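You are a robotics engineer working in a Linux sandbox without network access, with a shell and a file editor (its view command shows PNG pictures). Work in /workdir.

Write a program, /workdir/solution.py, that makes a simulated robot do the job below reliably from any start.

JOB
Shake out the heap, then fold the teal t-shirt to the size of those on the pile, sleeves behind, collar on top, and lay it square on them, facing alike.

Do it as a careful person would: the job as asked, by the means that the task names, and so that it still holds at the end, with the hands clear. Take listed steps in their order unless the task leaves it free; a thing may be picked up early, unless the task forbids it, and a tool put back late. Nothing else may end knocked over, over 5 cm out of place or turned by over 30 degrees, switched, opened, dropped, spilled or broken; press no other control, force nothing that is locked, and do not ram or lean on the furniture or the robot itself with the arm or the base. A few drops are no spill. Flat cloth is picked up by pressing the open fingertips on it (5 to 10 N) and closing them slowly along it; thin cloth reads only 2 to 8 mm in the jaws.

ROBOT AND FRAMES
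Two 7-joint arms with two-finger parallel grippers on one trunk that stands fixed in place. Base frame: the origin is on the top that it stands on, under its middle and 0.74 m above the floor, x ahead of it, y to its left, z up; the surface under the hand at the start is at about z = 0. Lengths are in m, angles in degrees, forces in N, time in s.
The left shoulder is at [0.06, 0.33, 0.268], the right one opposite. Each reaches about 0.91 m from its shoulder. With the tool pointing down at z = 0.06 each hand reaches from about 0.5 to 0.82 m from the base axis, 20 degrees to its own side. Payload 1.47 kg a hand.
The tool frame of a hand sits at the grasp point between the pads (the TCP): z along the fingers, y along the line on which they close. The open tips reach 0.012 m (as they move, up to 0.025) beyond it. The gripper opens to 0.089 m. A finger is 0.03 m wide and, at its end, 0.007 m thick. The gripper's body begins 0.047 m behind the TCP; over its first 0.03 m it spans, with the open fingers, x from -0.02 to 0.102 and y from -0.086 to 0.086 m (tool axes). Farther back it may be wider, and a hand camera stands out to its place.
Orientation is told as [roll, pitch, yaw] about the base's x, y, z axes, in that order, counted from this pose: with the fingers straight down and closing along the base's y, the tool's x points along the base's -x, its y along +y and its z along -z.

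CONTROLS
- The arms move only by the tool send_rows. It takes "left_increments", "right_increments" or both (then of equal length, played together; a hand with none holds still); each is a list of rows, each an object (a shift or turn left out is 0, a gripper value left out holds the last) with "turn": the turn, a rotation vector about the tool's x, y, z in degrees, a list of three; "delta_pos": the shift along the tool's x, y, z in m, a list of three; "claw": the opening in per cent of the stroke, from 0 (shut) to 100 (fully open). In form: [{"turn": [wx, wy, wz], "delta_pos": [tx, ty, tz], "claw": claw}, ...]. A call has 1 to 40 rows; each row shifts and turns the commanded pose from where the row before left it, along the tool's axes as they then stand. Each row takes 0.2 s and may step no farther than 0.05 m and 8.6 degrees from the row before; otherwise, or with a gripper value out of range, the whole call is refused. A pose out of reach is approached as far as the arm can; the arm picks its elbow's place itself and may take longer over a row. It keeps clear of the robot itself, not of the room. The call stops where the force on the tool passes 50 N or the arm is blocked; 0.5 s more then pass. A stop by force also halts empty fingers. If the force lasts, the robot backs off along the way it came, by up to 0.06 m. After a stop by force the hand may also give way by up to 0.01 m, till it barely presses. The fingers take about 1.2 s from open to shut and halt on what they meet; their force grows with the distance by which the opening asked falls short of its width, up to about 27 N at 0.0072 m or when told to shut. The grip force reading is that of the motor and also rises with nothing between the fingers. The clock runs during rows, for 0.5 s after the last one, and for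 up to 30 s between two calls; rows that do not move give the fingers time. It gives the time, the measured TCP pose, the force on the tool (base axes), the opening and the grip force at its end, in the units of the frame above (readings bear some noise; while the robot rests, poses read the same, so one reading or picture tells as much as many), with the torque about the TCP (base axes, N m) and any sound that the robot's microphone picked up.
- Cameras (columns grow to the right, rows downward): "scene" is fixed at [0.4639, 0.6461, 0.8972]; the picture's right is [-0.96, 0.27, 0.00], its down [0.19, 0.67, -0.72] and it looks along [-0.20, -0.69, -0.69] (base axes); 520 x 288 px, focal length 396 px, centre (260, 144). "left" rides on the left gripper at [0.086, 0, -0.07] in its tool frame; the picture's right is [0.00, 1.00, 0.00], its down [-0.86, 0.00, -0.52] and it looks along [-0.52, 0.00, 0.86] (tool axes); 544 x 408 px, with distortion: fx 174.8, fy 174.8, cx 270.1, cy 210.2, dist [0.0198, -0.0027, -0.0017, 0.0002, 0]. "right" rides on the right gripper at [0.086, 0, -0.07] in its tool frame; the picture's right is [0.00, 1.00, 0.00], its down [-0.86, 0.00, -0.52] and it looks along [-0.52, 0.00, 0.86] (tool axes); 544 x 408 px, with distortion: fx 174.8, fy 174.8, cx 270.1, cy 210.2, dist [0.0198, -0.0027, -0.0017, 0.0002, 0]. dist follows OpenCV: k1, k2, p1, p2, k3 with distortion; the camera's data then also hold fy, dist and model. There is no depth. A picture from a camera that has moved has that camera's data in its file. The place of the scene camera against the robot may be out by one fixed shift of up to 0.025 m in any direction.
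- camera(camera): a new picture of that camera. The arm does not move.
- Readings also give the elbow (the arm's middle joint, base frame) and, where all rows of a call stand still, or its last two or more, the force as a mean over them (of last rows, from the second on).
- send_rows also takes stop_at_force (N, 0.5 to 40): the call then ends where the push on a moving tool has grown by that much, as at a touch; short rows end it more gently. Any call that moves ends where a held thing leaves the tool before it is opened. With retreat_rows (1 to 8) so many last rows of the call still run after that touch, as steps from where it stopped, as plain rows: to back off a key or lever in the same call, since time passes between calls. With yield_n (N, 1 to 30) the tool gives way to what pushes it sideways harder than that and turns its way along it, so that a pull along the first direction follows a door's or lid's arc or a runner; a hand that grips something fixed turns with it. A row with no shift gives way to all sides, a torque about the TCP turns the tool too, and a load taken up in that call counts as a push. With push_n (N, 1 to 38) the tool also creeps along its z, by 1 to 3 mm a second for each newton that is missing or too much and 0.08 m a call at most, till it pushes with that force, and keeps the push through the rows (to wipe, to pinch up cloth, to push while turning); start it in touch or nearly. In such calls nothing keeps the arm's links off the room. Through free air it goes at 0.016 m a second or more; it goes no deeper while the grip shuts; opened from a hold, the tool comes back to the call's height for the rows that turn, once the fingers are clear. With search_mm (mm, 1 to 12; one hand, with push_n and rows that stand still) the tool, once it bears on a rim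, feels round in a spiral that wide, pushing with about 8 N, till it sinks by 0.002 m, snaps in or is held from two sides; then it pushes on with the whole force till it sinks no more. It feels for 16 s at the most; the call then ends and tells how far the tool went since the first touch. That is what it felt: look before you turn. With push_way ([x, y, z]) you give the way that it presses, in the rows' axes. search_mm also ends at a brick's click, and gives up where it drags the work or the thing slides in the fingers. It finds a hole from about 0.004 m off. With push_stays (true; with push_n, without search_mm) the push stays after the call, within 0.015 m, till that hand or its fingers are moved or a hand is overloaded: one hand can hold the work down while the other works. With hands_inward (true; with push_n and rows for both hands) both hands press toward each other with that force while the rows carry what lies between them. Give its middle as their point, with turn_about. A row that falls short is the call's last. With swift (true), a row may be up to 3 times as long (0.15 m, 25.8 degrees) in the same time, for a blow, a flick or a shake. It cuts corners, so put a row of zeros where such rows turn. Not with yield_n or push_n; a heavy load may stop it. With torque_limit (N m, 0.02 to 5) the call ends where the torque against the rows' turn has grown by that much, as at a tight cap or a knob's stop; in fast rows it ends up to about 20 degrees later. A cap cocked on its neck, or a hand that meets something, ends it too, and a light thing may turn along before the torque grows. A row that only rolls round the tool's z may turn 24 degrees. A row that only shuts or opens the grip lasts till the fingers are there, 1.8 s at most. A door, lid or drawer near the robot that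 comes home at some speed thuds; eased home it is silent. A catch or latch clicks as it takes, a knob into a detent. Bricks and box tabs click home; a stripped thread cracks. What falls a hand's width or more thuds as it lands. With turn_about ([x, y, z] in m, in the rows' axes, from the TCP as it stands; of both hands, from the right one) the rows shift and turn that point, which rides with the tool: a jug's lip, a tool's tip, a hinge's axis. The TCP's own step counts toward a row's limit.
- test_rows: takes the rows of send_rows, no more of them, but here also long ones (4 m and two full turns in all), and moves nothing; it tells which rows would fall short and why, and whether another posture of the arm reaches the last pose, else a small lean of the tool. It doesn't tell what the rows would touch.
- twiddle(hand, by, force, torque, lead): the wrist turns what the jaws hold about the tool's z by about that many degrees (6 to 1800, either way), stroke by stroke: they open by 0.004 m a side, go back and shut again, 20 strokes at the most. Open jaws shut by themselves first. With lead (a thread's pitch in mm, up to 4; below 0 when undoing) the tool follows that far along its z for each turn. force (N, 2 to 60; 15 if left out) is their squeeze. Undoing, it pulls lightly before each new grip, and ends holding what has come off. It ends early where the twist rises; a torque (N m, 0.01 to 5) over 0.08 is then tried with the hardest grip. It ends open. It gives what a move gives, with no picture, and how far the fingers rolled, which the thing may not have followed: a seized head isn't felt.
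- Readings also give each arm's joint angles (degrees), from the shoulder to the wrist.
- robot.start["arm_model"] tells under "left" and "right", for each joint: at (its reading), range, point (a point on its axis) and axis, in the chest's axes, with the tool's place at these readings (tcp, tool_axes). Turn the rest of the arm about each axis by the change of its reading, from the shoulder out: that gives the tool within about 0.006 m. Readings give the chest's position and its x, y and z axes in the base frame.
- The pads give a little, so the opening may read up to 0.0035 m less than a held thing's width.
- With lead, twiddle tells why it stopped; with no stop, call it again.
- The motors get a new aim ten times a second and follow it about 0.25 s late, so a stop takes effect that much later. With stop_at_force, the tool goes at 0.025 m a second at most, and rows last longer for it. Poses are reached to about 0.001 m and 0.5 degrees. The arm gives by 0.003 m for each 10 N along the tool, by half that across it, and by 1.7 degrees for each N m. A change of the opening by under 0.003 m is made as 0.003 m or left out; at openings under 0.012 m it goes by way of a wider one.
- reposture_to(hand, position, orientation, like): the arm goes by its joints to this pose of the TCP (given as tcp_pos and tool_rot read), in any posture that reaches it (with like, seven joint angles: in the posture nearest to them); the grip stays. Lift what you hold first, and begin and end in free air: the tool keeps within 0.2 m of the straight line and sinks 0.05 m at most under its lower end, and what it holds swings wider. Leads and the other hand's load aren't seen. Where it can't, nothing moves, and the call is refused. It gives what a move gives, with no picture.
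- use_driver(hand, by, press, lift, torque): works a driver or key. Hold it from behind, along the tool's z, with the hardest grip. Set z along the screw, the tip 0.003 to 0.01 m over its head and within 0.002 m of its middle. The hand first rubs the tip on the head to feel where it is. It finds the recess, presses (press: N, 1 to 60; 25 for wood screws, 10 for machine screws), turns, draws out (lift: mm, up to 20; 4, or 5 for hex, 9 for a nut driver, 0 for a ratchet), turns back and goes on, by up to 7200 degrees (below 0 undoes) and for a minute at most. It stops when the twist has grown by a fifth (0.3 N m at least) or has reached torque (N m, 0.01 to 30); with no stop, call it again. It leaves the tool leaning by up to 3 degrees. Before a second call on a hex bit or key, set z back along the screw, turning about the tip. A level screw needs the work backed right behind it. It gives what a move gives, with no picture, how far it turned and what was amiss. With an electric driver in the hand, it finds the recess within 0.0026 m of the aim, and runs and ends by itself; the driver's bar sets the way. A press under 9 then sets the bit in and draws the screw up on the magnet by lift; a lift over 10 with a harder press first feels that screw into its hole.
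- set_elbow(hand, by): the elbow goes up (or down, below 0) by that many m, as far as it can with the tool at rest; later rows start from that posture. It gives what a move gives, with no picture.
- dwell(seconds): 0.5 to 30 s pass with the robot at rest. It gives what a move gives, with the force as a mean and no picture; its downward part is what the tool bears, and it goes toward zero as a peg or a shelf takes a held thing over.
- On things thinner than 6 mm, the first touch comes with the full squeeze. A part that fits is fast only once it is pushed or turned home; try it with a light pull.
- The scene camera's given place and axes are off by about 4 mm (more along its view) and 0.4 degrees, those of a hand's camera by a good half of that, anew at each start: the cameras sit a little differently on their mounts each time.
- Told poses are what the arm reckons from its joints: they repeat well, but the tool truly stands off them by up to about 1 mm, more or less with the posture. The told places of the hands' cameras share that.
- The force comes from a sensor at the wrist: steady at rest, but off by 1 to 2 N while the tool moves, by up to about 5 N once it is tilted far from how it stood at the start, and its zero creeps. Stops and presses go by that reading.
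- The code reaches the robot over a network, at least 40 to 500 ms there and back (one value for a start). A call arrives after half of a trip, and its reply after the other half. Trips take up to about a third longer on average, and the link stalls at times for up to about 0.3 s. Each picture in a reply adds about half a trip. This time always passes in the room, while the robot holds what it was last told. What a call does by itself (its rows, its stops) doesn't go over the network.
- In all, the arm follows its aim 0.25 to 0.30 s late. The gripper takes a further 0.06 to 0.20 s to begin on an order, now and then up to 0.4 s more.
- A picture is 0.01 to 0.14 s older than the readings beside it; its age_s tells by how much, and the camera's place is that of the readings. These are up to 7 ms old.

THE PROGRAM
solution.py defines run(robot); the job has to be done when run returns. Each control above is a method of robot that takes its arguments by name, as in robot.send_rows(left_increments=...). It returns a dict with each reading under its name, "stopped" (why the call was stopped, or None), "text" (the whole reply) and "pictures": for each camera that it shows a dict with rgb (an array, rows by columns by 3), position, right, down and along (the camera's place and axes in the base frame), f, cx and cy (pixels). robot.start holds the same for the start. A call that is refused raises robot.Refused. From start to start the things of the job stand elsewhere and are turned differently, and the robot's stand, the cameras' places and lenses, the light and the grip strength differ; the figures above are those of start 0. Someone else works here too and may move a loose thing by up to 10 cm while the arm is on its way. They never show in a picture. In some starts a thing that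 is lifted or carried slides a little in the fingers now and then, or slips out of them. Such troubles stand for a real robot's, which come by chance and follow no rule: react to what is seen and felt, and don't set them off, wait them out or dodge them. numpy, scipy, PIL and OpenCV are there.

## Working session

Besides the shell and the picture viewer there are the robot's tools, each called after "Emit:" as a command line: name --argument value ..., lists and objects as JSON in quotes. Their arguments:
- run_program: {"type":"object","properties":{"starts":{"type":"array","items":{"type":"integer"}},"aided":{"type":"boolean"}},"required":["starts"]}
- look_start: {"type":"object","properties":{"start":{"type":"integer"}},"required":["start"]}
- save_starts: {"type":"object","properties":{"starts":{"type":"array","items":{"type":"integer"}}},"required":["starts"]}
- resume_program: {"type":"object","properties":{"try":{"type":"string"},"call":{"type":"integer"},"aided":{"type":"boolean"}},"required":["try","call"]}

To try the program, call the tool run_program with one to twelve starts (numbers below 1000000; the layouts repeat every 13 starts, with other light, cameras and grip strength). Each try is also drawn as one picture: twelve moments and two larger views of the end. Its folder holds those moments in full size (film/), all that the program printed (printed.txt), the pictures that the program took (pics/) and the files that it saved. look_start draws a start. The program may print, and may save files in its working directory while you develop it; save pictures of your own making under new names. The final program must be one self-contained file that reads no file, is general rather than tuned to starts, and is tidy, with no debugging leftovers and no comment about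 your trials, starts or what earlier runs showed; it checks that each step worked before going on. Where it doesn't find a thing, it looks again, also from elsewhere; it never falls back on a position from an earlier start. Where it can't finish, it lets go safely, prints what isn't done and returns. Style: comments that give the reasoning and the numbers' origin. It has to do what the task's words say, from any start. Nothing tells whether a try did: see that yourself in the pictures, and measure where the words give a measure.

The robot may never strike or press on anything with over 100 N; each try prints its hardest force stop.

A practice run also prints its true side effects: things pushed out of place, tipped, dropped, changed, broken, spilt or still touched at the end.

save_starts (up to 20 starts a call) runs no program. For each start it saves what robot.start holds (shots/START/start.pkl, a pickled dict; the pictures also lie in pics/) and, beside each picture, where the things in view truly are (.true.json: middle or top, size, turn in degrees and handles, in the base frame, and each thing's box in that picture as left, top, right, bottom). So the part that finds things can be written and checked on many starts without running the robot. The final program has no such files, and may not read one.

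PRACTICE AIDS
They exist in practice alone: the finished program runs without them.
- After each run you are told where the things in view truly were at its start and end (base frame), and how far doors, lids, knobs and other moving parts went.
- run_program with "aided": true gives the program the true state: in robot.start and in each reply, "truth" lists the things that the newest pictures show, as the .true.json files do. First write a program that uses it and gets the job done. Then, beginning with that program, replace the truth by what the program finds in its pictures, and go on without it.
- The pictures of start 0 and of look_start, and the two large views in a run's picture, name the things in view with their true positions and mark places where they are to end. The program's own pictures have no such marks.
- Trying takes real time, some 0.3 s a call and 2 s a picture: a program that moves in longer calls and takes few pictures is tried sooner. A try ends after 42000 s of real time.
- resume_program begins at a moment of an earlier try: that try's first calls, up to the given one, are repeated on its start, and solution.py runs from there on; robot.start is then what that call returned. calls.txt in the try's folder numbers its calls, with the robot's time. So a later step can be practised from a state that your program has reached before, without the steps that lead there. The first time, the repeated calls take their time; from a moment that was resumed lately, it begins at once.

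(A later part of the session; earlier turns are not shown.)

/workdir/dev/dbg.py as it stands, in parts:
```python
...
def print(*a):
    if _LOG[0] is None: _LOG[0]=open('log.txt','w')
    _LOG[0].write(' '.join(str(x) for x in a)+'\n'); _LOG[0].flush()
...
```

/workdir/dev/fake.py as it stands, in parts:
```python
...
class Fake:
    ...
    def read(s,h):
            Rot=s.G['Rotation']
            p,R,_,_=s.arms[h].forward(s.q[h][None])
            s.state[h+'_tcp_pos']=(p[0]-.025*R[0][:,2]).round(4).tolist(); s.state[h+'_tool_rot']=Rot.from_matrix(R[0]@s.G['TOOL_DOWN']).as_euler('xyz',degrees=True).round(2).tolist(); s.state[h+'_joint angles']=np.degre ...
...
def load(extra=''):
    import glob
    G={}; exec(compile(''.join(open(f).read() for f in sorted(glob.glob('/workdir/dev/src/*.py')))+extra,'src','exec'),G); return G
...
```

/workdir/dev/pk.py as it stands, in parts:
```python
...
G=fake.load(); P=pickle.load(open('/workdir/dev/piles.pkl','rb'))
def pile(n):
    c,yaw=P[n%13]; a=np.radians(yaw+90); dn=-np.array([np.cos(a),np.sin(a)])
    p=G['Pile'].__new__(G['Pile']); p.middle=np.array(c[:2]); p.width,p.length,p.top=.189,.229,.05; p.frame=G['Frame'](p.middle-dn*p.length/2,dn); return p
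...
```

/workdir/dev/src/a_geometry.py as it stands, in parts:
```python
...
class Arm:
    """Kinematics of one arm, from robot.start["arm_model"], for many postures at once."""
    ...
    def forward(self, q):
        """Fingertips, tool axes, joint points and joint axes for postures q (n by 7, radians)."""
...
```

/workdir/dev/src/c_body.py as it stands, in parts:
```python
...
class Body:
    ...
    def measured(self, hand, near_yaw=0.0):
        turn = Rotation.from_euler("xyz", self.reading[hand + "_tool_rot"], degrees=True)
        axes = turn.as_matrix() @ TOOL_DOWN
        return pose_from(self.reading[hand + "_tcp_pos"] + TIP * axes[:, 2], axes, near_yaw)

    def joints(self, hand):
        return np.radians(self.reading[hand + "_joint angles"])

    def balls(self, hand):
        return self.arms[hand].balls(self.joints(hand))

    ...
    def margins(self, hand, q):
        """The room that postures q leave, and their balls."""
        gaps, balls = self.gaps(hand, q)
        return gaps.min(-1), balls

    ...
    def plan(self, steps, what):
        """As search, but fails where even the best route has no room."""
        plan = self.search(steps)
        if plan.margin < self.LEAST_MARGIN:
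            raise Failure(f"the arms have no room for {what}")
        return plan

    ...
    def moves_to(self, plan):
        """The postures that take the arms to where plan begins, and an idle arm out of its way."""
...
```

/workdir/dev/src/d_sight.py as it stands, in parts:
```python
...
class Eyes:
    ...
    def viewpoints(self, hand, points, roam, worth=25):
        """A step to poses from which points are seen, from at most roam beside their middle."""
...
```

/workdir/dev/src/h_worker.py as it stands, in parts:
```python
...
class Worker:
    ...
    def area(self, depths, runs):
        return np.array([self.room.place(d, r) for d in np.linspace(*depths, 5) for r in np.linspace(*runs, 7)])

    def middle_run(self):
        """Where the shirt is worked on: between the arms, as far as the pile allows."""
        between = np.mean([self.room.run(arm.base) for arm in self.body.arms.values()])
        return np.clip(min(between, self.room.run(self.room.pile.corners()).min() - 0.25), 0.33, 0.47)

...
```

```bash
cd /workdir/dev; cat src/h_worker.py; cat st.py; cat fake.py
```

```text
# ---------------------------------------------------------------- looking, taking and letting go

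SIDES = {"left": -1, "right": 1}           # which way each hand lies along the table
ANY_TWIST = (0, -30, 30, -60, 60, 90)


def note(*args, **more):
    pass


class Worker:
    """What all steps of the job are made of."""

    def __init__(self, robot):
        self.room, reading = survey(robot)
        self.body = Body(robot, self.room, reading)
        self.eyes = Eyes(self.body)
        self.misses = 0

    def spot(self, depth, run, z):
        return above(self.room.place(depth, run), z)

    def area(self, depths, runs):
        return np.array([self.room.place(d, r) for d in np.linspace(*depths, 5) for r in np.linspace(*runs, 7)])

    def middle_run(self):
        """Where the shirt is worked on: between the arms, as far as the pile allows."""
        between = np.mean([self.room.run(arm.base) for arm in self.body.arms.values()])
        return np.clip(min(between, self.room.run(self.room.pile.corners()).min() - 0.25), 0.33, 0.47)

    def hands_for(self, place):
        """The hands, the nearer one first."""
        return sorted(HANDS, key=lambda hand: np.linalg.norm(place - self.body.arms[hand].base))

    def look(self, areas, roam=0.09):
        """Pictures of an area for each hand, from at most roam beside its middle."""
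        steps = {h: [self.eyes.viewpoints(h, points, roam)] for h, points in areas.items()}
        self.body.begin(self.body.plan(steps, "a look"))
        return [self.eyes.shot(h) for h in areas]

    def halves(self, attempt):
        """The table's halves, to be looked at from another place at each attempt."""
        depths = [(0.1, 0.55), (0.02, 0.35), (0.25, 0.6)][attempt]
        return {"left": self.area(depths, (0.1, 0.55)), "right": self.area(depths, (0.62, 1.08))}

    def find_shirt(self, depths=(0.02, 0.45), roam=0.09, height=0.004):
        """The shirt as it lies beside the pile, or None. Where it is not seen whole, the free hands
        look from elsewhere."""
        middle = self.middle_run()
        areas = {h: self.area(depths, (middle - side * 0.09, middle + side * 0.28)) for h, side in SIDES.items()}
        for attempt in range(3):
            shots = self.look({h: a for h, a in areas.items() if h not in self.body.holding}, roam)
            view = TopView(self.room, shots, height)
            parts = [mask for mask, wood in view.cloth_parts(self.room.pile.hides(view)) if wood < 0.2]
            areas, roam = self.halves(attempt), 0.09
            if parts:
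                cloth = Cloth(view, parts[0])
                around = ndimage.binary_dilation(cloth.mask, iterations=3) & ~cloth.mask
                note("view", view=view, cloth=cloth, seen=view.seen[around].mean())
                if view.seen[around].mean() > (0.6 if self.body.holding else 0.97) or attempt == 2:
                    return cloth
                some = cloth.points[::len(cloth.points) // 30]
                areas = {h: some + 0.08 * (1 + attempt) * side * -self.room.left for h, side in SIDES.items()}
        return None

    def find_pile(self):
        """Measures the pile from above, searching the table for it where need be."""
        corners = self.room.pile.corners() if self.room.pile else None
        for attempt in range(3):
            if corners is None:
                view = TopView(self.room, self.look(self.halves(attempt)), 0.04)
                on_wood = [mask for mask, wood in view.cloth_parts() if wood > 0.2]
                if not on_wood:
                    continue
                corners = cv2.boxPoints(cv2.minAreaRect(view.xy[on_wood[0]].astype(np.float32)))
            try:
                self.room.pile = Pile(self.room, self.look_down_on(corners, 1.45))
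                note("pile", pile=self.room.pile)
                return self.room.pile
            except Failure as failure:
                note("no pile", why=failure)
                corners = None
        raise Failure("the pile was not found")

    def find_packet(self):
        """The shirt as it lies folded on the pile, from a wider view if the first does not show it."""
        corners = self.room.pile.corners()
        with suppress(Failure):
            return Packet(self.room, self.look_down_on(corners, 1.6))
        return Packet(self.room, self.look_down_on(corners, 1.9))

    def look_down_on(self, corners, scale):
        """Pictures of a rectangle enlarged by scale: from straight above, and from a little aside."""
        body, middle = self.body, corners.mean(0)
        rim = np.vstack(np.linspace(corners, np.roll(corners, 1, 0), 4)) - middle
        points = middle + np.vstack([rim * size for size in np.linspace(scale - 0.3, scale, 3)])
        hand, plan = self.first_with_room(((h, {h: [self.eyes.viewpoints(h, points, roam, 120)]})
                                           for roam in (0.025, 0.05) for h in self.hands_for(middle)), "a look at the pile")
        body.begin(plan)
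        shots = [self.eyes.shot(hand)]
        plan = body.plan({hand: [self.eyes.sidestep(hand, middle + np.vstack([0.3 * rim, 0.7 * rim]))]}, "a second look")
        body.begin(plan)
        body.go(plan.legs, rest=1)
        return shots + [self.eyes.shot(hand)]

    def inset(self):
        """How far within an edge to pinch: half the opening and a little, more after a miss."""
        return 0.021 + 0.004 * (self.misses % 3)

    def sweep(self, plan, pinches, opening, force, shift=(0, 0)):
        """Goes to the pinches with which plan begins, presses the fingertips on the cloth with force,
        and moves them slowly along it to opening, while the hand makes shift."""
        body = self.body
        body.begin(plan)
        if any(p.opening > 0.06 for p in pinches.values()):
            body.grip({h: p.opening for h, p in pinches.items()})
        body.go(plan.legs[:1], {h: p.opening for h, p in pinches.items()})
        rows = max(7, int(max(abs(p.opening - opening) for p in pinches.values()) / 0.004) - 2)
        # Some rows pass till the fingers bear on the cloth, more on a thick packet. Rows that stand
        # still would each wait for the fingers, so the hand rubs to and fro by a millimetre.
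        done = np.concatenate([np.zeros(6 if opening else 3), np.linspace(0, 1, rows), np.ones(2)])
        rub = 0.0006 * (-1) ** np.arange(len(done))
        # The hand makes up for the fingers' swing, a row later as they follow later.
        late = np.concatenate([[0], done[:-1]])
        paths = {}
        for hand, pinch in pinches.items():
            closing = pose_axes(body.aim[hand])[:2, 1]
            inward = -closing * np.sign(closing @ pinch.out)
            paths[hand] = body.aim[hand] + np.outer(done, [*shift, 0, 0, 0, 0])
            paths[hand][:, :2] += np.outer(late * pinch.reach, inward) + np.outer(rub, across(inward))
            gaps = pinch.opening + late * (opening - pinch.opening)
            paths[hand][:, 2] += 0.85 * (shortening(pinch.opening) - shortening(gaps))
            body.taken_at[hand] = body.aim[hand]
        body.send(paths, {h: p.opening + done * (opening - p.opening) for h, p in pinches.items()}, push_n=force)

    def take(self, plan, pinches):
        """Makes the pinches with which plan begins."""
        self.sweep(plan, pinches, 0, 8)
        self.body.holding |= set(pinches)
        if any(self.body.gap(h) > 0.012 for h in pinches):
            self.body.grip({h: 0 for h in pinches})
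        self.check_hold(Missed)
        self.misses = 0

    def check_hold(self, failure=Failure):
        # Empty jaws read 0, and a single sheet pinched double 1.6 mm.
        for hand in self.body.holding:
            if self.body.gap(hand) < 0.0006:
                raise failure(f"the {hand} hand holds no cloth")

    def carry(self, legs, **options):
        self.body.go(legs, **options)
        self.check_hold()

    def shake(self, leg):
        """Plays each of a leg's waypoints as one swift row."""
        stopped = self.body.send({h: np.vstack([way, way[-1]]) for h, way in leg.items()}, swift=True)
        if stopped:
            raise Failure(stopped)
        self.check_hold()

    def retreat(self, hand, depth):
        """A step that draws the fingers back out of the cloth by depth, and up. Where there is no room
        behind them, they go more steeply."""
        tip, along = self.body.aim[hand][:3], pose_axes(self.body.aim[hand])[:, 2]
        ways, costs = [], []
        for steeper, shift, z in product((0, 0.5, 1), leans(0.03, 0.06), (CLEAR, CLEAR + 0.06)):
            back = tip + depth * unit((steeper - 1) * along + [0, 0, steeper])
            ways.append([back, above(back[:2] + shift, max(back[2], z))])
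            costs.append(30 * steeper + 20 * (np.linalg.norm(shift) - z))
        return Step(ways, costs)

    def release(self, hands=HANDS, slack=0.018, depth=0.03):
        """Opens the hands that hold by slack, and takes them clear of cloth that reaches depth into them."""
        body = self.body
        hands = sorted(body.holding & set(hands))
        if not hands:
            return
        # Fingers that opened wide at once would shove the cloth.
        body.grip({h: min(body.gap(h), 0.022) + slack for h in hands})
        body.holding -= set(hands)
        if body.move(body.search({h: [self.retreat(h, depth)] for h in hands}).legs):
            body.move([{h: body.aim[h][None] + [0, 0, 0.07, 0, 0, 0] for h in hands}])
        body.grip({h: READY for h in hands})

    def let_go(self):
        """Lowers whatever is held onto the free part of the table, and opens the hands."""
        body = self.body
        self.release([h for h in HANDS if body.gap(h) < 0.0006])
        raised = [h for h in HANDS if h in body.holding and body.aim[h][2] > 0.12]
        for depth in (0.18, 0.28) if raised else ():
            plan = body.search({h: [through([self.spot(depth, np.clip(self.room.run(body.aim[h]), 0.2, 0.58), 0.08)],
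                                            0, range(-120, 121, 60), LOW_LEANS, 0.1)] for h in raised})
            if plan.margin >= body.LEAST_MARGIN:
                with suppress(Failure):
                    body.begin(plan)
                    body.go(plan.legs)
                    break
        self.release()

    def first_with_room(self, options, what, enough=0.008, least=Body.LEAST_MARGIN):
        """The first of options (pairs of a label and steps) that leaves enough room, or else the
        cheapest; gives its label and plan."""
        found = []
        for label, steps in options:
            plan = self.body.search(steps)
            note("plan", what=what, margin=plan.margin, cost=plan.cost)
            if plan.margin >= enough:
                return label, plan
            if plan.margin >= least:
                found.append((label, plan))
        if not found:
            raise Failure(f"the arms have no room for {what}")
        return min(found, key=lambda f: f[1].cost)
"""helpers to replay states of a run"""
import fake,sys,glob,pickle,re,numpy as np
np.set_printoptions(precision=3,suppress=True,linewidth=200)
G=fake.load(); Arm=G['Arm']
def states(run,n): return {d['n']:d for d in (eval(l,{'np':np,'array':np.array}) for l in open(glob.glob(f'/workdir/runs/{run}_start{n}/state.txt')[0]))}
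def room_of(run,n):
    D=pickle.load(open(sorted(glob.glob(f'/workdir/runs/{run}_start{n}/v*.pkl'))[0],'rb')); room=G['Room'](D['corner'],D['angle'])
    L=open(f'/workdir/runs/{run}_start{n}/log.txt').read(); x,y,w,l,t,yaw=map(float,re.findall(r'pile=mid \[ *(\S+) +(\S+) *\] w(\S+) l(\S+) top(\S+) yaw(\S+)',L)[0])
    p=room.pile=G['Pile'].__new__(G['Pile']); p.middle=np.array([x,y]); p.width,p.length,p.top=w,l,t; dn=-G['direction'](yaw+90); p.frame=G['Frame'](p.middle-dn*l/2,dn); return room
def body_at(run,n,call):
    r=fake.Fake(n%13,G); S=states(run,n); r.start.update({k:v for k,v in S[call].items() if k.startswith(('left_','right_'))}); return G['Body'](r,room_of(run,n),dict(r.start)),S
"""kinematic stand-in for the robot (no cloth)"""
import pickle,sys,numpy as np
sys.path.insert(0,'/workdir/dev')
class Fake:
    class Refused(Exception): pass
    def __init__(s,i,G):
        s.G=G; s.start=pickle.load(open(f'/workdir/shots/{i}/start.pkl','rb')); s.state={k:v for k,v in s.start.items() if k not in('pictures',)}
        s.arms={h:G['Arm'](s.start['arm_model'][h],np.array(s.start['chest position'])) for h in G['HANDS']}
        s.q={h:s.arms[h].at.copy() for h in s.arms}; s.clock=0; s.render=None
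    def send_rows(s,**kw):
        Rot=s.G['Rotation']; n=0
        for h in s.arms:
            rows=kw.get(h+'_increments')
            if not rows: continue
            if 'stop_at_force' in kw: rows=rows[:4]
            n=len(rows); assert n<=40
            p,R,_,_=s.arms[h].forward(s.q[h][None]); R=R[0]; p=p[0]-.025*R[:,2]; P=[]; k=3 if kw.get('swift') else 1
            for r in rows:
                r={'delta_pos':[0,0,0],'turn':[0,0,0],**r}
                assert np.linalg.norm(r['delta_pos'])<=0.05*k+1e-9,r; assert np.linalg.norm(r['turn'])<=8.6*k,r
                p=p+R@r['delta_pos']; R=R@Rot.from_rotvec(r['turn'],degrees=True).as_matrix(); P.append(s.G['pose_from'](p+.025*R[:,2],R))
                if 'claw' in r: s.state[h+'_finger_gap']=max(0.004,r['claw']*0.00089)
            q,_=s.arms[h].follow(s.q[h],np.array(P+P[-1:])[None]); s.q[h]=q[0,-1]; s.read(h)
        s.clock+=0.2*n+0.6; s.state['clock']=round(s.clock,1)
        return {**s.state,'pictures':{}}
    def read(s,h):
            Rot=s.G['Rotation']
            p,R,_,_=s.arms[h].forward(s.q[h][None])
            s.state[h+'_tcp_pos']=(p[0]-.025*R[0][:,2]).round(4).tolist(); s.state[h+'_tool_rot']=Rot.from_matrix(R[0]@s.G['TOOL_DOWN']).as_euler('xyz',degrees=True).round(2).tolist(); s.state[h+'_joint angles']=np.degrees(s.q[h]).round(1).tolist()
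    def reposture_to(s,hand,position,orientation,like):
        s.clock+=.7+np.abs(np.degrees(s.q[hand])-like).max()/50; s.q[hand]=np.radians(like); s.read(hand); s.state['clock']=round(s.clock,1); s.reposts=getattr(s,'reposts',0)+1
        return {**s.state,'pictures':{}}
    def camera(s,camera):
        p=dict(s.start['pictures'][camera])
        if camera!='scene':
            t,R,_,_=s.arms[camera].forward(s.q[camera][None]); t,R=t[0],R[0]
            p.update(position=t+R@[0.086,0,-0.095],right=R@[0,1,0],down=R@[-0.856,0,-0.517],along=R@[-0.517,0,0.856])
        if s.render: p['rgb']=s.render(p)
        return {'pictures':{camera:p},'stopped':None}
def load(extra=''):
    import glob
    G={}; exec(compile(''.join(open(f).read() for f in sorted(glob.glob('/workdir/dev/src/*.py')))+extra,'src','exec'),G); return G
def painter(G,polys):
    import cv2
    def render(p):
        im=np.full(p['rgb'].shape,150,np.uint8)
        for poly in polys():
            poly=np.asarray(poly); dense=np.concatenate([np.linspace(poly[i-1],poly[i],12) for i in range(len(poly))])
            u,v,_=G['project'](p,np.column_stack([dense,np.full(len(dense),.003)]))
            cv2.fillPoly(im,[np.clip(np.stack([u,v],1),-3000,3000).astype(np.int32)],(35,125,115))
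        return im
    return render
```

```bash
cd /workdir; cat runs/028_start93/printed.txt | head -8; sed -n 66,92p runs/028_start93/calls.txt | cut -c1-260; cat runs/028_start92/printed.txt | cut -c1-200; ls runs | tail -5
```

```text
A step failed at 45 s: the arms have no room for spreading the shirt.
A step failed at 167 s: the left hand fell short of its goal.
A step failed at 172 s: the left hand fell short of its goal.
A step failed at 177 s: the left hand fell short of its goal.
A step failed at 181 s: the left hand fell short of its goal.
A step failed at 186 s: the left hand fell short of its goal.
A step failed at 191 s: the left hand fell short of its goal.
A step failed at 196 s: the left hand fell short of its goal.
66 147.6 s send_rows
67 148.9 s send_rows
68 150.6 s send_rows
69 154.1 s send_rows
70 159.1 s send_rows
71 160.3 s send_rows
72 161.9 s send_rows
73 163.4 s send_rows
74 164.7 s reposture_to
75 165.8 s reposture_to
76 166.8 s send_rows
77 168.3 s send_rows
78 169.4 s send_rows
79 170.6 s send_rows
80 171.8 s send_rows
81 173.2 s send_rows
82 174.3 s send_rows
83 175.5 s send_rows
84 176.6 s send_rows
85 178.1 s send_rows
86 179.1 s send_rows
87 180.3 s send_rows
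88 181.4 s send_rows
89 182.9 s send_rows
90 183.9 s send_rows
91 185.1 s send_rows
92 186.2 s send_rows
A step failed at 141 s: the left hand fell short of its goal.
A step failed at 150 s: the arms have no room for spreading the shirt.
A step failed at 294 s: the left hand holds no cloth.
A step failed at 540 s: stopped in row 1 (left hand): the arm was blocked (arm near the other arm); the commanded pose is now the measured one.
A step failed at 550 s: the arms have no room for spreading the shirt.
A step failed at 567 s: the arms have no room for spreading the shirt.
A step failed at 1067 s: the left hand holds no cloth.
A step failed at 1220 s: the arms have no room for spreading the shirt.
A step failed at 1232 s: the arms have no room for spreading the shirt.
A step failed at 1249 s: the arms have no room for spreading the shirt.
A step failed at 1672 s: the left hand holds no cloth.
On the pile: 0.226 by 0.234 m; as shares of the limits: size 1.61, sticking out 0.75, roundness 0.95, collar 0.24, wrinkles 0.73, place 0.78.
Not done: the shirt lies on the pile, but not neatly.
028_start94
028_start95
028_start96
028_start97
030_start93
```

```bash
cd /workdir/dev; cat src/a_geometry.py | sed -n 1,281p; cat fin.py; ls ../runs/028_start93 ../runs/028_start93/pics
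```

```text
"""Shakes out a t-shirt, folds it like those on the pile, and lays it square on them.

Cloth that is turned over on the table stays lumpy, while cloth that hangs falls smooth. So each
fold is made by lifting the shirt where the crease is to be, and laying it down again:

1. One hand shakes the heap out and trails it, till the other can take its far end.
2. Both hands hang it from a shoulder and the hem, till it lies flat and face up.
3. Held along one crease and then the other, it is laid onto its own sides and sleeves.
4. One hand lifts this strip by its middle, so that the hem falls behind, and lays it on the pile.
5. There it is smoothed and measured. If it is not neat, it is taken off and folded anew.

Lengths are in m and angles in degrees, unless said otherwise."""

from collections import namedtuple
from contextlib import suppress
from functools import partial
from itertools import product

import numpy as np
import cv2
from scipy import ndimage
from scipy.spatial.transform import Rotation

HANDS = ("left", "right")
OTHER = {"left": "right", "right": "left"}
TOOL_DOWN = np.diag([-1.0, 1.0, -1.0])   # tool axes at roll = pitch = yaw = 0
STROKE = 0.089                           # the gripper's full opening
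READY = 0.04                             # the opening at which an empty hand is kept
TIP = 0.025                              # from the TCP to the tips of the shut fingers


class Failure(Exception):
    """A step that did not work; the text says which."""


class Missed(Failure):
    """A pinch that caught no cloth, and so has left the shirt as it was."""


class Unfinished(Exception):
    """The job is given up; the text says what is not done."""


def unit(v):
    v = np.asarray(v, float)
    return v / max(np.linalg.norm(v), 1e-12)


def heading(v):
    """Direction of a horizontal vector in degrees."""
    return float(np.degrees(np.arctan2(v[1], v[0])))


def direction(degrees):
    return np.array([np.cos(np.radians(degrees)), np.sin(np.radians(degrees))])


def above(xy, z):
    return np.array([xy[0], xy[1], z])


def across(v):
    """A horizontal vector turned a quarter turn to the left."""
    return np.array([-v[1], v[0]])


def mirrored(vectors, line):
    """Horizontal vectors mirrored in the line along a unit vector."""
    return 2 * np.multiply.outer(vectors @ line, line) - vectors


def wrap(degrees):
    return (degrees + 180.0) % 360.0 - 180.0


def pose(xy, z, yaw=0.0, lean=(0.0, 0.0)):
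    """A hand's pose as six numbers that can be blended linearly.

    The place is that of the fingertips, from which held cloth hangs. yaw turns the tool about
    its own axis (0: the fingers close along y and the camera is on the -x side); lean then
    swings the fingers from straight down toward that horizontal direction, by its length in
    degrees."""
    return np.array([xy[0], xy[1], z, yaw, lean[0], lean[1]], float)


def pose_axes(poses):
    """Rotation matrices of an array of poses."""
    p = np.asarray(poses, float).reshape(-1, 6)
    zero = np.zeros(len(p))
    swing = Rotation.from_rotvec(np.stack([p[:, 5], -p[:, 4], zero], 1), degrees=True)
    twist = Rotation.from_rotvec(np.stack([zero, zero, p[:, 3]], 1), degrees=True)
    return ((swing * twist).as_matrix() @ TOOL_DOWN).reshape(np.shape(poses)[:-1] + (3, 3))


def pose_from(places, axes, near_yaw=0.0):
    """The poses that have these fingertip places and rotation matrices."""
    z = axes[..., 2]
    level = np.linalg.norm(z[..., :2], axis=-1, keepdims=True)
    poses = np.concatenate([places, 0 * level, z[..., :2] / (level + 1e-12)
                            * np.degrees(np.arctan2(level, -z[..., 2:]))], -1)
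    twist = pose_axes(poses).swapaxes(-1, -2) @ axes
    yaw = np.degrees(np.arctan2(twist[..., 0, 1], twist[..., 0, 0]))
    poses[..., 3] = near_yaw + wrap(yaw - near_yaw)
    return poses


def cross(a, b):
    """np.cross over the last axis, without its overhead."""
    return a[..., [1, 2, 0]] * b[..., [2, 0, 1]] - a[..., [2, 0, 1]] * b[..., [1, 2, 0]]


def from_segment(points, a, b):
    """Distances of points from the segment between a and b."""
    a, b = np.asarray(a, points.dtype), np.asarray(b, points.dtype)
    rel, along = points - a, b - a
    rel = rel - np.clip(rel @ along / (along @ along), 0, 1)[..., None] * along
    return np.sqrt(np.einsum("...i,...i", rel, rel))


def crossing(starts, ends):
    """The point nearest to the lines through starts and ends."""
    flats = [np.eye(len(a)) - np.outer(unit(b - a), unit(b - a)) for a, b in zip(starts, ends)]
    return np.linalg.pinv(sum(flats)) @ sum(flat @ a for flat, a in zip(flats, starts))


class Arm:
    """Kinematics of one arm, from robot.start["arm_model"], for many postures at once."""

    # Balls that cover the hand with its fingers READY (x, y, z in the tool frame, and radius):
    # flange with plug, body, linkage, camera with its stalk, the box opposite, and the fingers.
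    HAND_BALLS = np.array([[0, 0.02, -0.160, 0.044], [0, -0.02, -0.160, 0.044],
                           [0, 0.02, -0.105, 0.038], [0, -0.02, -0.105, 0.038],
                           [0, 0.036, -0.055, 0.030], [0, -0.036, -0.055, 0.030],
                           [0.086, 0, -0.078, 0.024], [0.055, 0, -0.105, 0.018],
                           [-0.038, 0, -0.085, 0.026], [-0.038, 0, -0.115, 0.026],
                           [0, 0, 0, 0.020]])
    # Radii for shoulder (3), upper arm (2), elbow (2), forearm (4), wrist (3) and last motor (2).
    LINK_RADII = np.array([0.06, 0.055, 0.055, 0.058, 0.058, 0.062, 0.055, 0.052, 0.05, 0.05, 0.045,
                           0.045, 0.045, 0.048, 0.045, 0.045])
    RADII = np.concatenate([LINK_RADII, HAND_BALLS[:, 3]]).astype(np.float32)
    # The robot keeps its arms farther from each other than their shells need, most at the shoulders.
    WIDE_RADII = RADII + np.repeat(np.float32([0.02, 0.008, 0]), [5, 8, 14])
    WRIST = len(LINK_RADII) - 3      # the balls from this one on move with the hand
    # Postures with the hand about 0.2 m over the table, 0.27, 0.35 and 0.45 m ahead of the base.
    RESTS = np.radians([[0, -40, 0, 158, 0, 62, 0], [0, -20, 0, 145, 0, 55, 0], [0, 0, 0, 120, 0, 60, 0]])

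    def __init__(self, model, chest):
        self.at = np.radians(model["at"])
        self.limits = np.radians(model["range"])
        self.points = np.array(model["point"]) + chest
        self.axes = np.array([unit(a) for a in model["axis"]])
        self.tool = Rotation.from_matrix(np.array(model["tool_axes"]).T).as_matrix()
        self.tip = np.array(model["tcp"]) + chest + TIP * self.tool[:, 2]
        self.skew = np.array([np.cross(np.eye(3), a) for a in self.axes])
        self.skew2 = self.skew @ self.skew
        self.base = self.points[0, :2]

    def forward(self, q):
        """Fingertips, tool axes, joint points and joint axes for postures q (n by 7, radians)."""
        turn = (q - self.at)[:, :, None, None]
        spin = np.eye(3) + np.sin(turn) * self.skew + (1 - np.cos(turn)) * self.skew2
        links = np.empty_like(spin)
        links[:, 0] = spin[:, 0]
        for i in range(1, 7):
            links[:, i] = links[:, i - 1] @ spin[:, i]
        steps = np.diff(np.vstack([self.points, self.tip]), axis=0)
        chain = self.points[0] + np.cumsum((links @ steps[:, :, None])[..., 0], axis=1)
        points = np.concatenate([np.broadcast_to(self.points[0], (len(q), 1, 3)), chain[:, :6]], 1)
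        return chain[:, 6], links[:, 6] @ self.tool, points, (links @ self.axes[:, :, None])[..., 0]

    def correction(self, q, places, axes, free=1):
        """The smallest step of the free joints toward fingertip places and tool axes, by damped
        least squares, and the Jacobians it rests on."""
        tip, tool, points, joint_axes = self.forward(q)
        twist = 0.5 * cross(tool.swapaxes(1, 2), axes.swapaxes(1, 2)).sum(1)
        error = np.concatenate([places - tip, twist], 1)
        jac = np.concatenate([cross(joint_axes, tip[:, None] - points), joint_axes], 2).swapaxes(1, 2) * free
        gram = jac @ jac.swapaxes(1, 2)
        step = jac.swapaxes(1, 2) @ np.linalg.solve(gram + 1e-4 * np.eye(6), error[..., None])
        return np.clip(step[..., 0], -0.5, 0.5), jac

    def follow(self, q, paths):
        """Postures along paths (n by steps by 6) from postures q, and how nimble each is.

        The robot's controller takes the smallest joint step for each row, so the same is done
        here. Nimbleness is about 0.1 in an easy posture and 0 in a singular one."""
        goals = pose_axes(paths)
        q = np.array(np.broadcast_to(q, (len(paths), 7)))
        postures, nimble = np.empty(paths.shape[:2] + (7,)), np.empty(paths.shape[:2])
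        for k in range(paths.shape[1]):
            for _ in range(2):
                step, jac = self.correction(q, paths[:, k, :3], goals[:, k])
                q = q + step
            postures[:, k] = q
            nimble[:, k] = np.sqrt(np.abs(np.linalg.det(jac @ jac.swapaxes(1, 2))))
        return postures, nimble

    def reach(self, goals, rolls):
        """Postures for the poses goals with the third joint at rolls (radians).

        They are led there from an easy posture that faces the goal, so elbow and wrist bend the
        usual way."""
        axes = pose_axes(goals)
        out = (goals[:, :3] - 0.15 * axes[:, :, 2])[:, :2] - self.base
        q = np.tile(self.RESTS[1], (len(goals), 1))
        q[:, 0] = self.axes[0, 2] * np.arctan2(out[:, 1], out[:, 0])
        tip, tool, _, _ = self.forward(q)
        starts = pose_from(tip, tool, goals[:, 3])
        q[:, 6] = np.sign(self.axes[6] @ self.tool[:, 2]) * np.radians(starts[:, 3] - goals[:, 3])
        starts[:, 3] = goals[:, 3]
        for share in (0.2, 0.4, 0.6, 0.8, 1, 1):
            between = starts + share * (goals - starts)
            q[:, [0, 2]] += (share * rolls - q[:, 2])[:, None] * [-1, 1]
            for _ in range(2):
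                q = q + self.correction(q, between[:, :3], pose_axes(between), np.arange(7) != 2)[0]
        # Where a goal cannot be reached with that roll, the roll gives way.
        return np.radians(wrap(np.degrees(self.follow(q, np.stack([goals, goals], 1))[0][:, -1])))

    def balls(self, q):
        """Centres of the balls (radii: RADII) that cover the arm in postures q (... by 7)."""
        tip, tool, p, axes = self.forward(np.reshape(q, (-1, 7)))
        tcp = tip - TIP * tool[:, :, 2]
        # The forearm lies on the fifth joint's axis, which passes beside the elbow.
        root = p[:, 4] + axes[:, 4] * ((p[:, 3] - p[:, 4]) * axes[:, 4]).sum(1, keepdims=True)
        upper, fore = p[:, 2] - p[:, 1], p[:, 4] - root
        # The housings of shoulder, elbow and wrist bulge along their joints' axes, to mirrored
        # sides on the two arms (whose first axes point up and down).
        side = axes * self.axes[0, 2]
        links = [p[:, 1], p[:, 1] + 0.06 * side[:, 1], p[:, 1] + 0.28 * upper + 0.05 * side[:, 1],
                 p[:, 1] + 0.5 * upper, p[:, 1] + 0.78 * upper - 0.02 * side[:, 3],
                 p[:, 3], p[:, 3] - 0.055 * side[:, 3]]
        links += [root + fore * t for t in (0.12, 0.35, 0.56, 0.78)]
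        links += [root + 0.76 * fore - 0.055 * side[:, 5], p[:, 4] - 0.062 * side[:, 5], p[:, 4]]
        links += [tcp - tool[:, :, 2] * back for back in (0.255, 0.20)]
        hand = tcp[:, None] + self.HAND_BALLS[:, :3] @ tool.swapaxes(1, 2)
        balls = np.concatenate([np.stack(links, 1), hand], 1).astype(np.float32)
        return balls.reshape(np.shape(q)[:-1] + (-1, 3))


class Room:
    """The table and what limits the arms around it.

    Table coordinates are (depth, run): the distance from the back edge and from the left end.
    The sizes were measured in the cameras' pictures; where the table stands is found anew."""

    LENGTH, DEPTH = 1.19, 0.60
    SHELF_DEPTH, SHELF_HEIGHT = 0.30, 0.64      # with 0.05 m to spare at its edge
    # The post between the arms (ends and radius): its foot, its bracket, and the rod that
    # leans backward.
    POST = [([0, 0, 0], [0, 0, 0.05], 0.052), ([0.04, 0, 0.12], [-0.04, 0, 0.12], 0.04),
            ([-0.004, 0, 0.12], [-0.2, 0, 0.9], 0.025)]

    def __init__(self, corner, angle):
        self.corner = np.asarray(corner, float)      # back left corner
        self.angle = angle
        self.ahead = direction(angle)                # toward the wall
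        self.left = across(self.ahead)
        self.pile = None

    def place(self, depth, run):
        return self.corner - depth * self.ahead - run * self.left

    def depth(self, points):
        return (self.corner - np.asarray(points)[..., :2]) @ self.ahead

    def run(self, points):
        return (self.corner - np.asarray(points)[..., :2]) @ self.left

    def ground(self, points):
        """The height of what the shirt may lie on beneath points."""
        return self.pile.top * (self.pile.outside(points) < 0.02) if self.pile else 0

    def clearance(self, balls, radii):
        """Distances of balls from the nearest of walls, shelf, post and pile."""
        depth, z = self.depth(balls), balls[..., 2]
        # The shelf's brackets slope down to 0.04 m below it at the wall.
        out, below = depth - self.SHELF_DEPTH, self.SHELF_HEIGHT - z - np.maximum(0.04 - 0.27 * depth, 0)
        shelf = np.where((out > 0) & (below > 0), np.hypot(out, below), np.maximum(out, below))
        post = [from_segment(balls, a, b) - radius for a, b, radius in self.POST]
        pile = [self.pile.distance(balls)] if self.pile else []
        return np.minimum.reduce([depth, self.LENGTH + 0.01 - self.run(balls), shelf] + post + pile) - radii
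"""fin.py NNN [starts]: last view of each try in the TRUE pile frame, with the pile's true outline"""
from pk import *
import glob,json
def shot(f):
    d={k:(np.array(v) if isinstance(v,list) else v) for k,v in json.load(open(f[:-3]+'json')).items()}; d['rgb']=np.array(Image.open(f).convert('RGB')); return d
def draw2(p,fr,px,z):
    y,x=np.meshgrid(np.arange(-.04,.27,px),np.arange(-.135,.135,px),indexing='ij')
    Pp=np.dstack([fr.origin+x[...,None]*fr.side+y[...,None]*fr.down,np.full(x.shape,z)])
    im,seen=G['sample'](p,p['rgb'],Pp); t=G['tealness'](im)>.4; im=np.clip(im*160./max(60,np.median(im[...,1][t])),0,255).astype(np.uint8).copy()
    c=lambda x,y:(int((x+.135)/px),int((y+.04)/px))
    for sx in(-1,1):
        for yy,sy in((0,1),(.229,-1)):
            cv2.line(im,c(sx*.0945,yy),c(sx*.07,yy),(255,0,0)); cv2.line(im,c(sx*.0945,yy),c(sx*.0945,yy+sy*.025),(255,0,0))
    cv2.rectangle(im,c(-.1195,-.025),c(.1195,.254),(255,255,0))
    return im
if __name__=='__main__':
    ims=[]; px=float(__import__('os').environ.get('PX',.0008))
    for d in sorted(glob.glob('../runs/%s_start*'%sys.argv[1]),key=lambda d:int(d.split('start')[1])):
        n=int(d.split('start')[1])
        if sys.argv[2:] and str(n) not in sys.argv[2:]: continue
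        fs=sorted(glob.glob(d+'/pics/*.png'),key=lambda f:int(f.rsplit('/',1)[1].split('_')[0]))
        im=draw2(shot(fs[-2]),pile(n).frame,px,.068); cv2.putText(im,str(n),(3,14),0,.5,(200,0,0),1); ims.append(im)
    sheet(ims,min(4,len(ims)))
../runs/028_start93:
calls.txt
film
film.png
pics
printed.txt
solution.py

../runs/028_start93/pics:
000_left.json
000_left.png
000_right.json
000_right.png
000_scene.json
000_scene.png
007_left.json
007_left.png
008_right.json
008_right.png
010_right.json
010_right.png
012_right.json
012_right.png
017_left.json
017_left.png
018_right.json
018_right.png
031_right.json
031_right.png
039_left.json
039_left.png
040_right.json
040_right.png
044_left.json
044_left.png
045_right.json
045_right.png
057_right.json
057_right.png
076_left.json
076_left.png
077_right.json
077_right.png
```

```bash
cd /workdir/dev; cat src/d_sight.py; sed -n 1,60p src/g_pile.py; cat pk.py | head -20; ls ../runs/030_start93 ../runs/030_start93/pics
```

```text
# ---------------------------------------------------------------- seeing the table from above

CELL = 0.002                                # the size of a cell of the top view, about one pixel
CAMERA_PLACE = np.array([0.086, 0, -0.095])  # a hand camera from the fingertips, and its axes
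CAMERA_AXES = np.array([[0, 1, 0], [-0.856, 0, -0.517], [-0.517, 0, 0.856]])


def tealness(rgb):
    """Green over red: about 0.7 on the shirts, in light and shade, and under 0.2 on all else."""
    rgb = cv2.GaussianBlur(rgb, (0, 0), 0.7).astype(np.float32)
    return (rgb[..., 1] - rgb[..., 0]) / (rgb[..., 1] + 8)


def warmth(rgb):
    """Red over blue: about 0.8 on the print, 0.45 on the wooden board, near 0 on the table."""
    rgb = cv2.GaussianBlur(rgb, (0, 0), 0.7).astype(np.float32)
    return (rgb[..., 0] - rgb[..., 2]) / (rgb[..., 0] + 8)


def covered_by_arms(picture, balls, radii):
    mask = np.zeros(picture["rgb"].shape[:2], np.uint8)
    ring = np.stack([np.cos(np.arange(12) * np.pi / 6), np.sin(np.arange(12) * np.pi / 6)], 1)
    for centre, radius in zip(balls, radii):
        ray = centre - picture["position"]
        if ray @ picture["along"] < 0.2 * np.linalg.norm(ray):
            continue
        side = unit(np.cross(ray, picture["down"]))
        u, v, _ = project(picture, centre + radius * ring @ [side, unit(np.cross(ray, side))])
        outline = np.clip(np.stack([u, v], 1), -2000, 2000).astype(np.int32)
        cv2.fillPoly(mask, [cv2.convexHull(outline)], 1)
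    return mask > 0


class TopView:
    """Pictures laid onto a level plane. Rows run away from the wall, columns to the right."""

    def __init__(self, room, shots, height=0.004):
        self.room = room
        self.shots = shots
        self.origin = np.array([-0.03, -0.08])     # depth and run of the first cell
        depth, run = np.meshgrid(np.arange(-0.03, room.DEPTH + 0.06, CELL),
                                 np.arange(-0.08, room.LENGTH + 0.02, CELL), indexing="ij")
        self.xy = room.place(depth[..., None], run[..., None])
        points = np.dstack([self.xy, np.full(depth.shape, height)])
        self.rgb = np.zeros(depth.shape + (3,), np.uint8)
        self.teal = np.zeros(depth.shape, np.float32)
        self.warm = np.zeros(depth.shape, np.float32)
        self.least_teal = np.full(depth.shape, 9, np.float32)
        best = np.zeros(depth.shape)
        for picture, hidden in shots:
            rgb, seen = sample(picture, picture["rgb"], points, hidden)
            teal, warm = tealness(rgb), warmth(rgb)
            # Each cell is taken from the picture that looks down on it most steeply.
            rays = picture["position"] - points
            steep = seen * rays[..., 2] / np.linalg.norm(rays, axis=2)
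            use = steep > best
            best = np.maximum(best, steep)
            self.rgb[use], self.teal[use], self.warm[use] = rgb[use], teal[use], warm[use]
            # The print counts as cloth, and so does the blurred line around it.
            printed = ndimage.binary_dilation(ndimage.binary_erosion(warm > 0.62), iterations=4)
            self.least_teal[seen] = np.minimum(self.least_teal, np.maximum(teal, printed))[seen]
        self.seen = best > 0
        self.least_teal[~self.seen] = 0

    def cell(self, xy):
        """Row and column (not rounded) of base frame points."""
        return (np.stack([self.room.depth(xy), self.room.run(xy)], -1) - self.origin) / CELL

    def at(self, image, xy):
        rc = np.rint(self.cell(xy)).astype(int)
        return image[np.clip(rc[..., 0], 0, image.shape[0] - 1), np.clip(rc[..., 1], 0, image.shape[1] - 1)]

    def darker(self, xy, way):
        """By what share the cloth at xy (n by m by 2) is darker than 0.005 m to both sides along way."""
        light = np.log(self.rgb[..., 1] + np.float32(5))
        cells = [self.cell(xy + off * way)[..., ::-1].astype(np.float32) for off in (-0.005, 0, 0.005)]
        before, on, after = (cv2.remap(light, c, None, cv2.INTER_LINEAR) for c in cells)
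        return np.minimum(before, after) - on

    def cloth_parts(self, without=False):
        """The patches of cloth, the largest first, each with the share of wood around it."""
        labels, count = ndimage.label(ndimage.binary_opening((self.least_teal > 0.33) & ~np.asarray(without)))
        bare = self.seen & (self.teal < 0.25)
        wood = self.warm > np.median(self.warm[bare]) + 0.17
        sizes = np.bincount(labels.ravel(), minlength=count + 1)[1:] * CELL ** 2
        parts = []
        for k in np.argsort(-sizes)[:np.sum(sizes > 0.006)]:
            mask = ndimage.binary_fill_holes(labels == k + 1)
            ring = ndimage.binary_dilation(mask, iterations=6) & ~mask & bare
            parts.append((mask, wood[ring].sum() / max(ring.sum(), 1)))
        return parts


class Eyes:
    """Takes the hand cameras to where they see a stretch of the table."""

    def __init__(self, body):
        self.body = body
        self.lens = {h: body.robot.start["pictures"][h] for h in HANDS}
        self.blind = {h: own_gripper(self.lens[h]) for h in HANDS}

    def shot(self, hand):
        """A picture, and the pixels in it that the robot itself covers."""
        picture = self.body.picture(hand)
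        own = Arm.WRIST
        balls = np.vstack([self.body.balls(OTHER[hand]), self.body.balls(hand)[:own]])
        radii = np.concatenate([Arm.RADII, Arm.RADII[:own]]) + 0.005
        return picture, self.blind[hand] | covered_by_arms(picture, balls, radii)

    def drawbacks(self, hand, poses, points, worth=25):
        """For each pose, a cost for seeing points on the table aslant, and for missing them (all: worth)."""
        targets, costs = np.column_stack([points, np.zeros(len(points))]), []
        for place, tool in zip(poses[:, :3], pose_axes(poses)):
            camera = place + tool @ CAMERA_PLACE
            right, down, along = CAMERA_AXES @ tool.T
            u, v, seen = project({**self.lens[hand], "position": camera, "right": right,
                                  "down": down, "along": along}, targets)
            seen[seen] = ~self.blind[hand][v[seen].astype(int), u[seen].astype(int)]
            slant = np.linalg.norm(targets[:, :2] - camera[:2], axis=1) / camera[2]
            costs.append(worth * (1 - seen.mean()) + 3 * slant.mean())
        return np.array(costs)

    def viewpoints(self, hand, points, roam, worth=25):
        """A step to poses from which points are seen, from at most roam beside their middle."""
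        room = self.body.room
        centres = [points.mean(0) + roam * (a * room.ahead + b * room.left) for a in (-1, 0, 1) for b in (-1, 0, 1)]
        goals = np.array([pose(c, z, yaw, -tilt * direction(yaw))
                          for c in centres for z in (0.30, 0.37) for tilt in (0, 7, 14, 28)
                          for yaw in room.angle + np.arange(-180, 180, 45)])
        goals[:, :3] -= pose_axes(goals) @ CAMERA_PLACE
        costs = self.drawbacks(hand, goals, points, worth)
        # The arm may not be able to turn the hand every way, so the best of each yaw are kept.
        order = (np.argsort(costs.reshape(-1, 8), axis=0)[:12] * 8 + np.arange(8)).ravel()
        return Step(goals[order], costs[order])

    def sidestep(self, hand, points):
        """A step of 0.1 m to a second view of points. The hand does not turn, so that the camera's
        error on its mount is the same in both views and drops out of a height."""
        goals = self.body.aim[hand] + np.array([pose(0.1 * direction(d), 0) for d in range(0, 360, 30)])
        return Step(goals[:, None, :3], self.drawbacks(hand, goals, points))


# ---------------------------------------------------------------- the pile

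def rectangle(points):
    """Middle, direction of the longer side, width and length of the least rectangle round points."""
    middle, (a, b), angle = cv2.minAreaRect(points.astype(np.float32))
    return np.array(middle), direction(angle + 90 * (b > a)), min(a, b) + CELL, max(a, b) + CELL


def print_place(room, shots, near):
    """Where the print is that two pictures show within 0.13 m of near, and how high."""
    spots = []
    for shot in shots:
        view = TopView(room, [shot], 0.06)
        within = ndimage.binary_fill_holes(view.teal > 0.33) & (np.linalg.norm(view.xy - near, axis=2) < 0.13)
        spot = within & ndimage.binary_erosion(view.warm > 0.55)
        if spot.sum() * CELL ** 2 < 3e-4:
            raise Failure("the print of the top shirt on the pile was not seen")
        spots.append(above(view.xy[spot].mean(0), 0.06))
    return crossing([picture["position"] for picture, _ in shots], spots)


class Pile:
    """The folded shirts on their board. The frame starts in the middle of the collar's end."""

    def __init__(self, room, shots):
        """From two pictures, the first taken from straight above, where no side of it shows."""
        view, mask = self.patch(room, shots[0], 0.04)
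        self.print = print_place(room, shots, view.xy[mask].mean(0))
        self.top = self.print[2]
        # The top shirt is widest about half its thickness below its top.
        view, mask = self.patch(room, shots[0], self.top - 0.012)
        self.middle, along, self.width, self.length = rectangle(view.xy[mask])
        whole = view.seen[ndimage.binary_dilation(mask, iterations=2) & ~mask].mean() > 0.93
        if not (whole and 0.015 < self.top < 0.15 and mask.sum() * CELL ** 2 > 0.85 * self.width * self.length):
            note("bad pile", view=view, whole=whole, top=self.top, w=self.width, l=self.length, a=mask.sum() * CELL ** 2)
            raise Failure("the pile was not seen whole")
        # The print lies on the chest, beyond the middle as seen from the collar.
        down = along * np.sign((self.print[:2] - self.middle) @ along)
        self.frame = Frame(self.middle - down * self.length / 2, down)

    @staticmethod
    def patch(room, shot, height):
        view = TopView(room, [shot], height)
        on_wood = [mask for mask, wood in view.cloth_parts() if wood > 0.2]
        if not on_wood:
            raise Failure("the pile was not found")
        return view, on_wood[0]

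    def outside(self, points):
        """How far points lie outside it, seen from above."""
        beyond = np.abs(self.frame.local(points[..., :2]) - [0, self.length / 2]) - [self.width / 2, self.length / 2]
        return np.linalg.norm(np.maximum(beyond, 0), axis=-1)

    def distance(self, points):
        return np.hypot(self.outside(points), np.maximum(points[..., 2] - self.top, 0))

    def hides(self, view):
        """The cells of a view of the table in which it may show, even with one more shirt on it."""
"""pk.py [-c cols] [-p px] files : packets in the pile's frame (collar up)"""
import fake,pickle,sys,re,numpy as np,cv2
from PIL import Image
G=fake.load(); P=pickle.load(open('/workdir/dev/piles.pkl','rb'))
def pile(n):
    c,yaw=P[n%13]; a=np.radians(yaw+90); dn=-np.array([np.cos(a),np.sin(a)])
    p=G['Pile'].__new__(G['Pile']); p.middle=np.array(c[:2]); p.width,p.length,p.top=.189,.229,.05; p.frame=G['Frame'](p.middle-dn*p.length/2,dn); return p
def load(f):
    D=pickle.load(open(f,'rb')); room=G['Room'](D['corner'],D['angle']); room.pile=pile(int(re.search(r'start(\d+)',f)[1])); L=open(f.rsplit('/',1)[0]+'/log.txt').read(); L=L[:L.index(f.rsplit('/',1)[1][:-4])]; m=re.findall(r'pile=mid \[ *(\S+) +(\S+) *\] w(\S+) l(\S+) top(\S+) yaw(\S+)',L)
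    if m:
        x,y,w,l,t,yaw=map(float,m[-1]); p=room.pile; p.middle=np.array([x,y]); p.width,p.length,p.top=w,l,t; dn=-G['direction'](yaw+90); p.frame=G['Frame'](p.middle-dn*l/2,dn)
    return room,D
def draw(room,shots,px=.0008,z=.075,k=0):
    y,x=np.meshgrid(np.arange(-.035,.275,px),np.arange(-.135,.135,px),indexing='ij'); fr=room.pile.frame
    Pp=np.dstack([fr.origin+x[...,None]*fr.side+y[...,None]*fr.down,np.full(x.shape,z)]); p,h=shots[k]
    im,seen=G['sample'](p,p['rgb'],Pp,h); t=G['tealness'](im)>.4; im=np.clip(im*170./max(60,np.median(im[...,1][t])),0,255).astype(np.uint8).copy()
    c=lambda x,y:(int((x+.135)/px),int((y+.035)/px))
    for sx in(-1,1):
        for yy,sy in((0,1),(.229,-1)):
            cv2.line(im,c(sx*.0945,yy),c(sx*.08,yy),(255,0,0)); cv2.line(im,c(sx*.0945,yy),c(sx*.0945,yy+sy*.015),(255,0,0))
../runs/030_start93:
calls.txt
film
film.png
pics
printed.txt
solution.py

../runs/030_start93/pics:
098_scene.json
098_scene.png
099_left.json
099_left.png
100_right.json
100_right.png
```

```bash
cd /workdir/dev; sed -n '/^def survey/,$p' src/b_pictures.py; cat > rp.py <<'E'
"""replay helpers for runs of the final build (no state files)"""
import fake,sys,glob,json,pickle,numpy as np
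from PIL import Image
np.set_printoptions(precision=3,suppress=True,linewidth=200)
import pk; G=pk.G; Arm=G['Arm']
def shot(f):
    d={k:(np.array(v) if isinstance(v,list) else v) for k,v in json.load(open(f[:-3]+'json')).items()}; d['rgb']=np.array(Image.open(f).convert('RGB')); return d
def job(n,**q):
    r=fake.Fake(n,G); j=G['Job'](r); j.room.pile=pk.pile(n)
    for h,v in q.items():
        r.q[h]=np.radians(v); r.read(h)
    j.body.reading.update(r.state); j.body.aim={h:j.body.measured(h) for h in G['HANDS']}; j.body.taken_at=dict(j.body.aim)
    return r,j
E
cat > t52.py <<'E'
from rp import *
r,j=job(93,left=[61.9,-40.7,5.5,144.2,1.3,82.5,-23.7],right=[24.3,-10.9,34.5,140.7,14.0,93.2,141.9]); b=j.body
print({h:b.arms[h].base for h in b.arms}, j.room.angle, j.room.corner, j.middle_run())
print('between',G['nearest'](b.balls('left'),b.balls('right')),[b.margins(h,b.joints(h))[0] for h in b.arms])
m=j.middle_run(); areas={h:j.area((0.02,0.45),(m-s*0.09,m+s*0.28)) for h,s in G['SIDES'].items()}
p=b.plan({h:[j.eyes.viewpoints(h,a,0.09)] for h,a in areas.items()},'x'); print(p.margin,{h:np.degrees(q) for h,q in p.starts.items()})
for h,q in b.moves_to(p): print(h,np.degrees(q),b.arms[h].forward(q[None])[0])
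q=np.linspace(b.joints('left'),p.starts['left'],9)
L=b.arms['left'].balls(q); R=b.balls('right')
for l in L:
    d=np.linalg.norm(l[:,None]-R,axis=-1)-Arm.WIDE_RADII[:,None]-Arm.WIDE_RADII; print(d.min().round(3),np.unravel_index(d.argmin(),d.shape))
print(b.margins('left',q)[0])
E
python3 t52.py
```

```text
def survey(robot):
    """The room, and the robot's readings once it is found."""
    reading, pictures = dict(robot.start), [robot.start["pictures"][h] for h in HANDS]
    for turn, count in ((8, 3), (-8, 6)):
        with suppress(Failure):
            return find_room(pictures), reading
        # While the room is unknown, the only safe way to another view is to turn the hands on the spot.
        rows = [{"turn": [0, 0, turn]}] * count
        reading.update(robot.send_rows(left_increments=rows, right_increments=rows))
        pictures = [robot.camera(camera=h)["pictures"][h] for h in HANDS]
    return find_room(pictures), reading
{'left': array([0.06, 0.33]), 'right': array([ 0.06, -0.33])} 0.5 [0.493 0.389] 0.38542359593756004
between 0.009031493 [np.float64(0.06560000000000005), np.float64(0.0582)]
0.029999936846778964 {'left': array([ 65.162, -43.48 ,  -0.   , 141.316,  -0.006,  82.165, -24.337]), 'right': array([ 49.06 , -33.718,   0.   , 135.508,   0.002,  78.218, 138.557])}
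left [ 65.162 -43.48   -0.    141.316  -0.006  82.165 -24.337] [[0.17  0.092 0.275]]
right [ 49.06  -33.718   0.    135.508   0.002  78.218 138.557] [[ 0.262 -0.097  0.275]]
0.009 (np.int64(22), np.int64(16))
0.011 (np.int64(22), np.int64(15))
0.013 (np.int64(22), np.int64(15))
0.014 (np.int64(22), np.int64(15))
0.016 (np.int64(22), np.int64(13))
0.012 (np.int64(22), np.int64(13))
0.009 (np.int64(22), np.int64(13))
0.007 (np.int64(22), np.int64(13))
0.005 (np.int64(22), np.int64(13))
[0.066 0.064 0.061 0.059 0.056 0.054 0.051 0.048 0.044]
```

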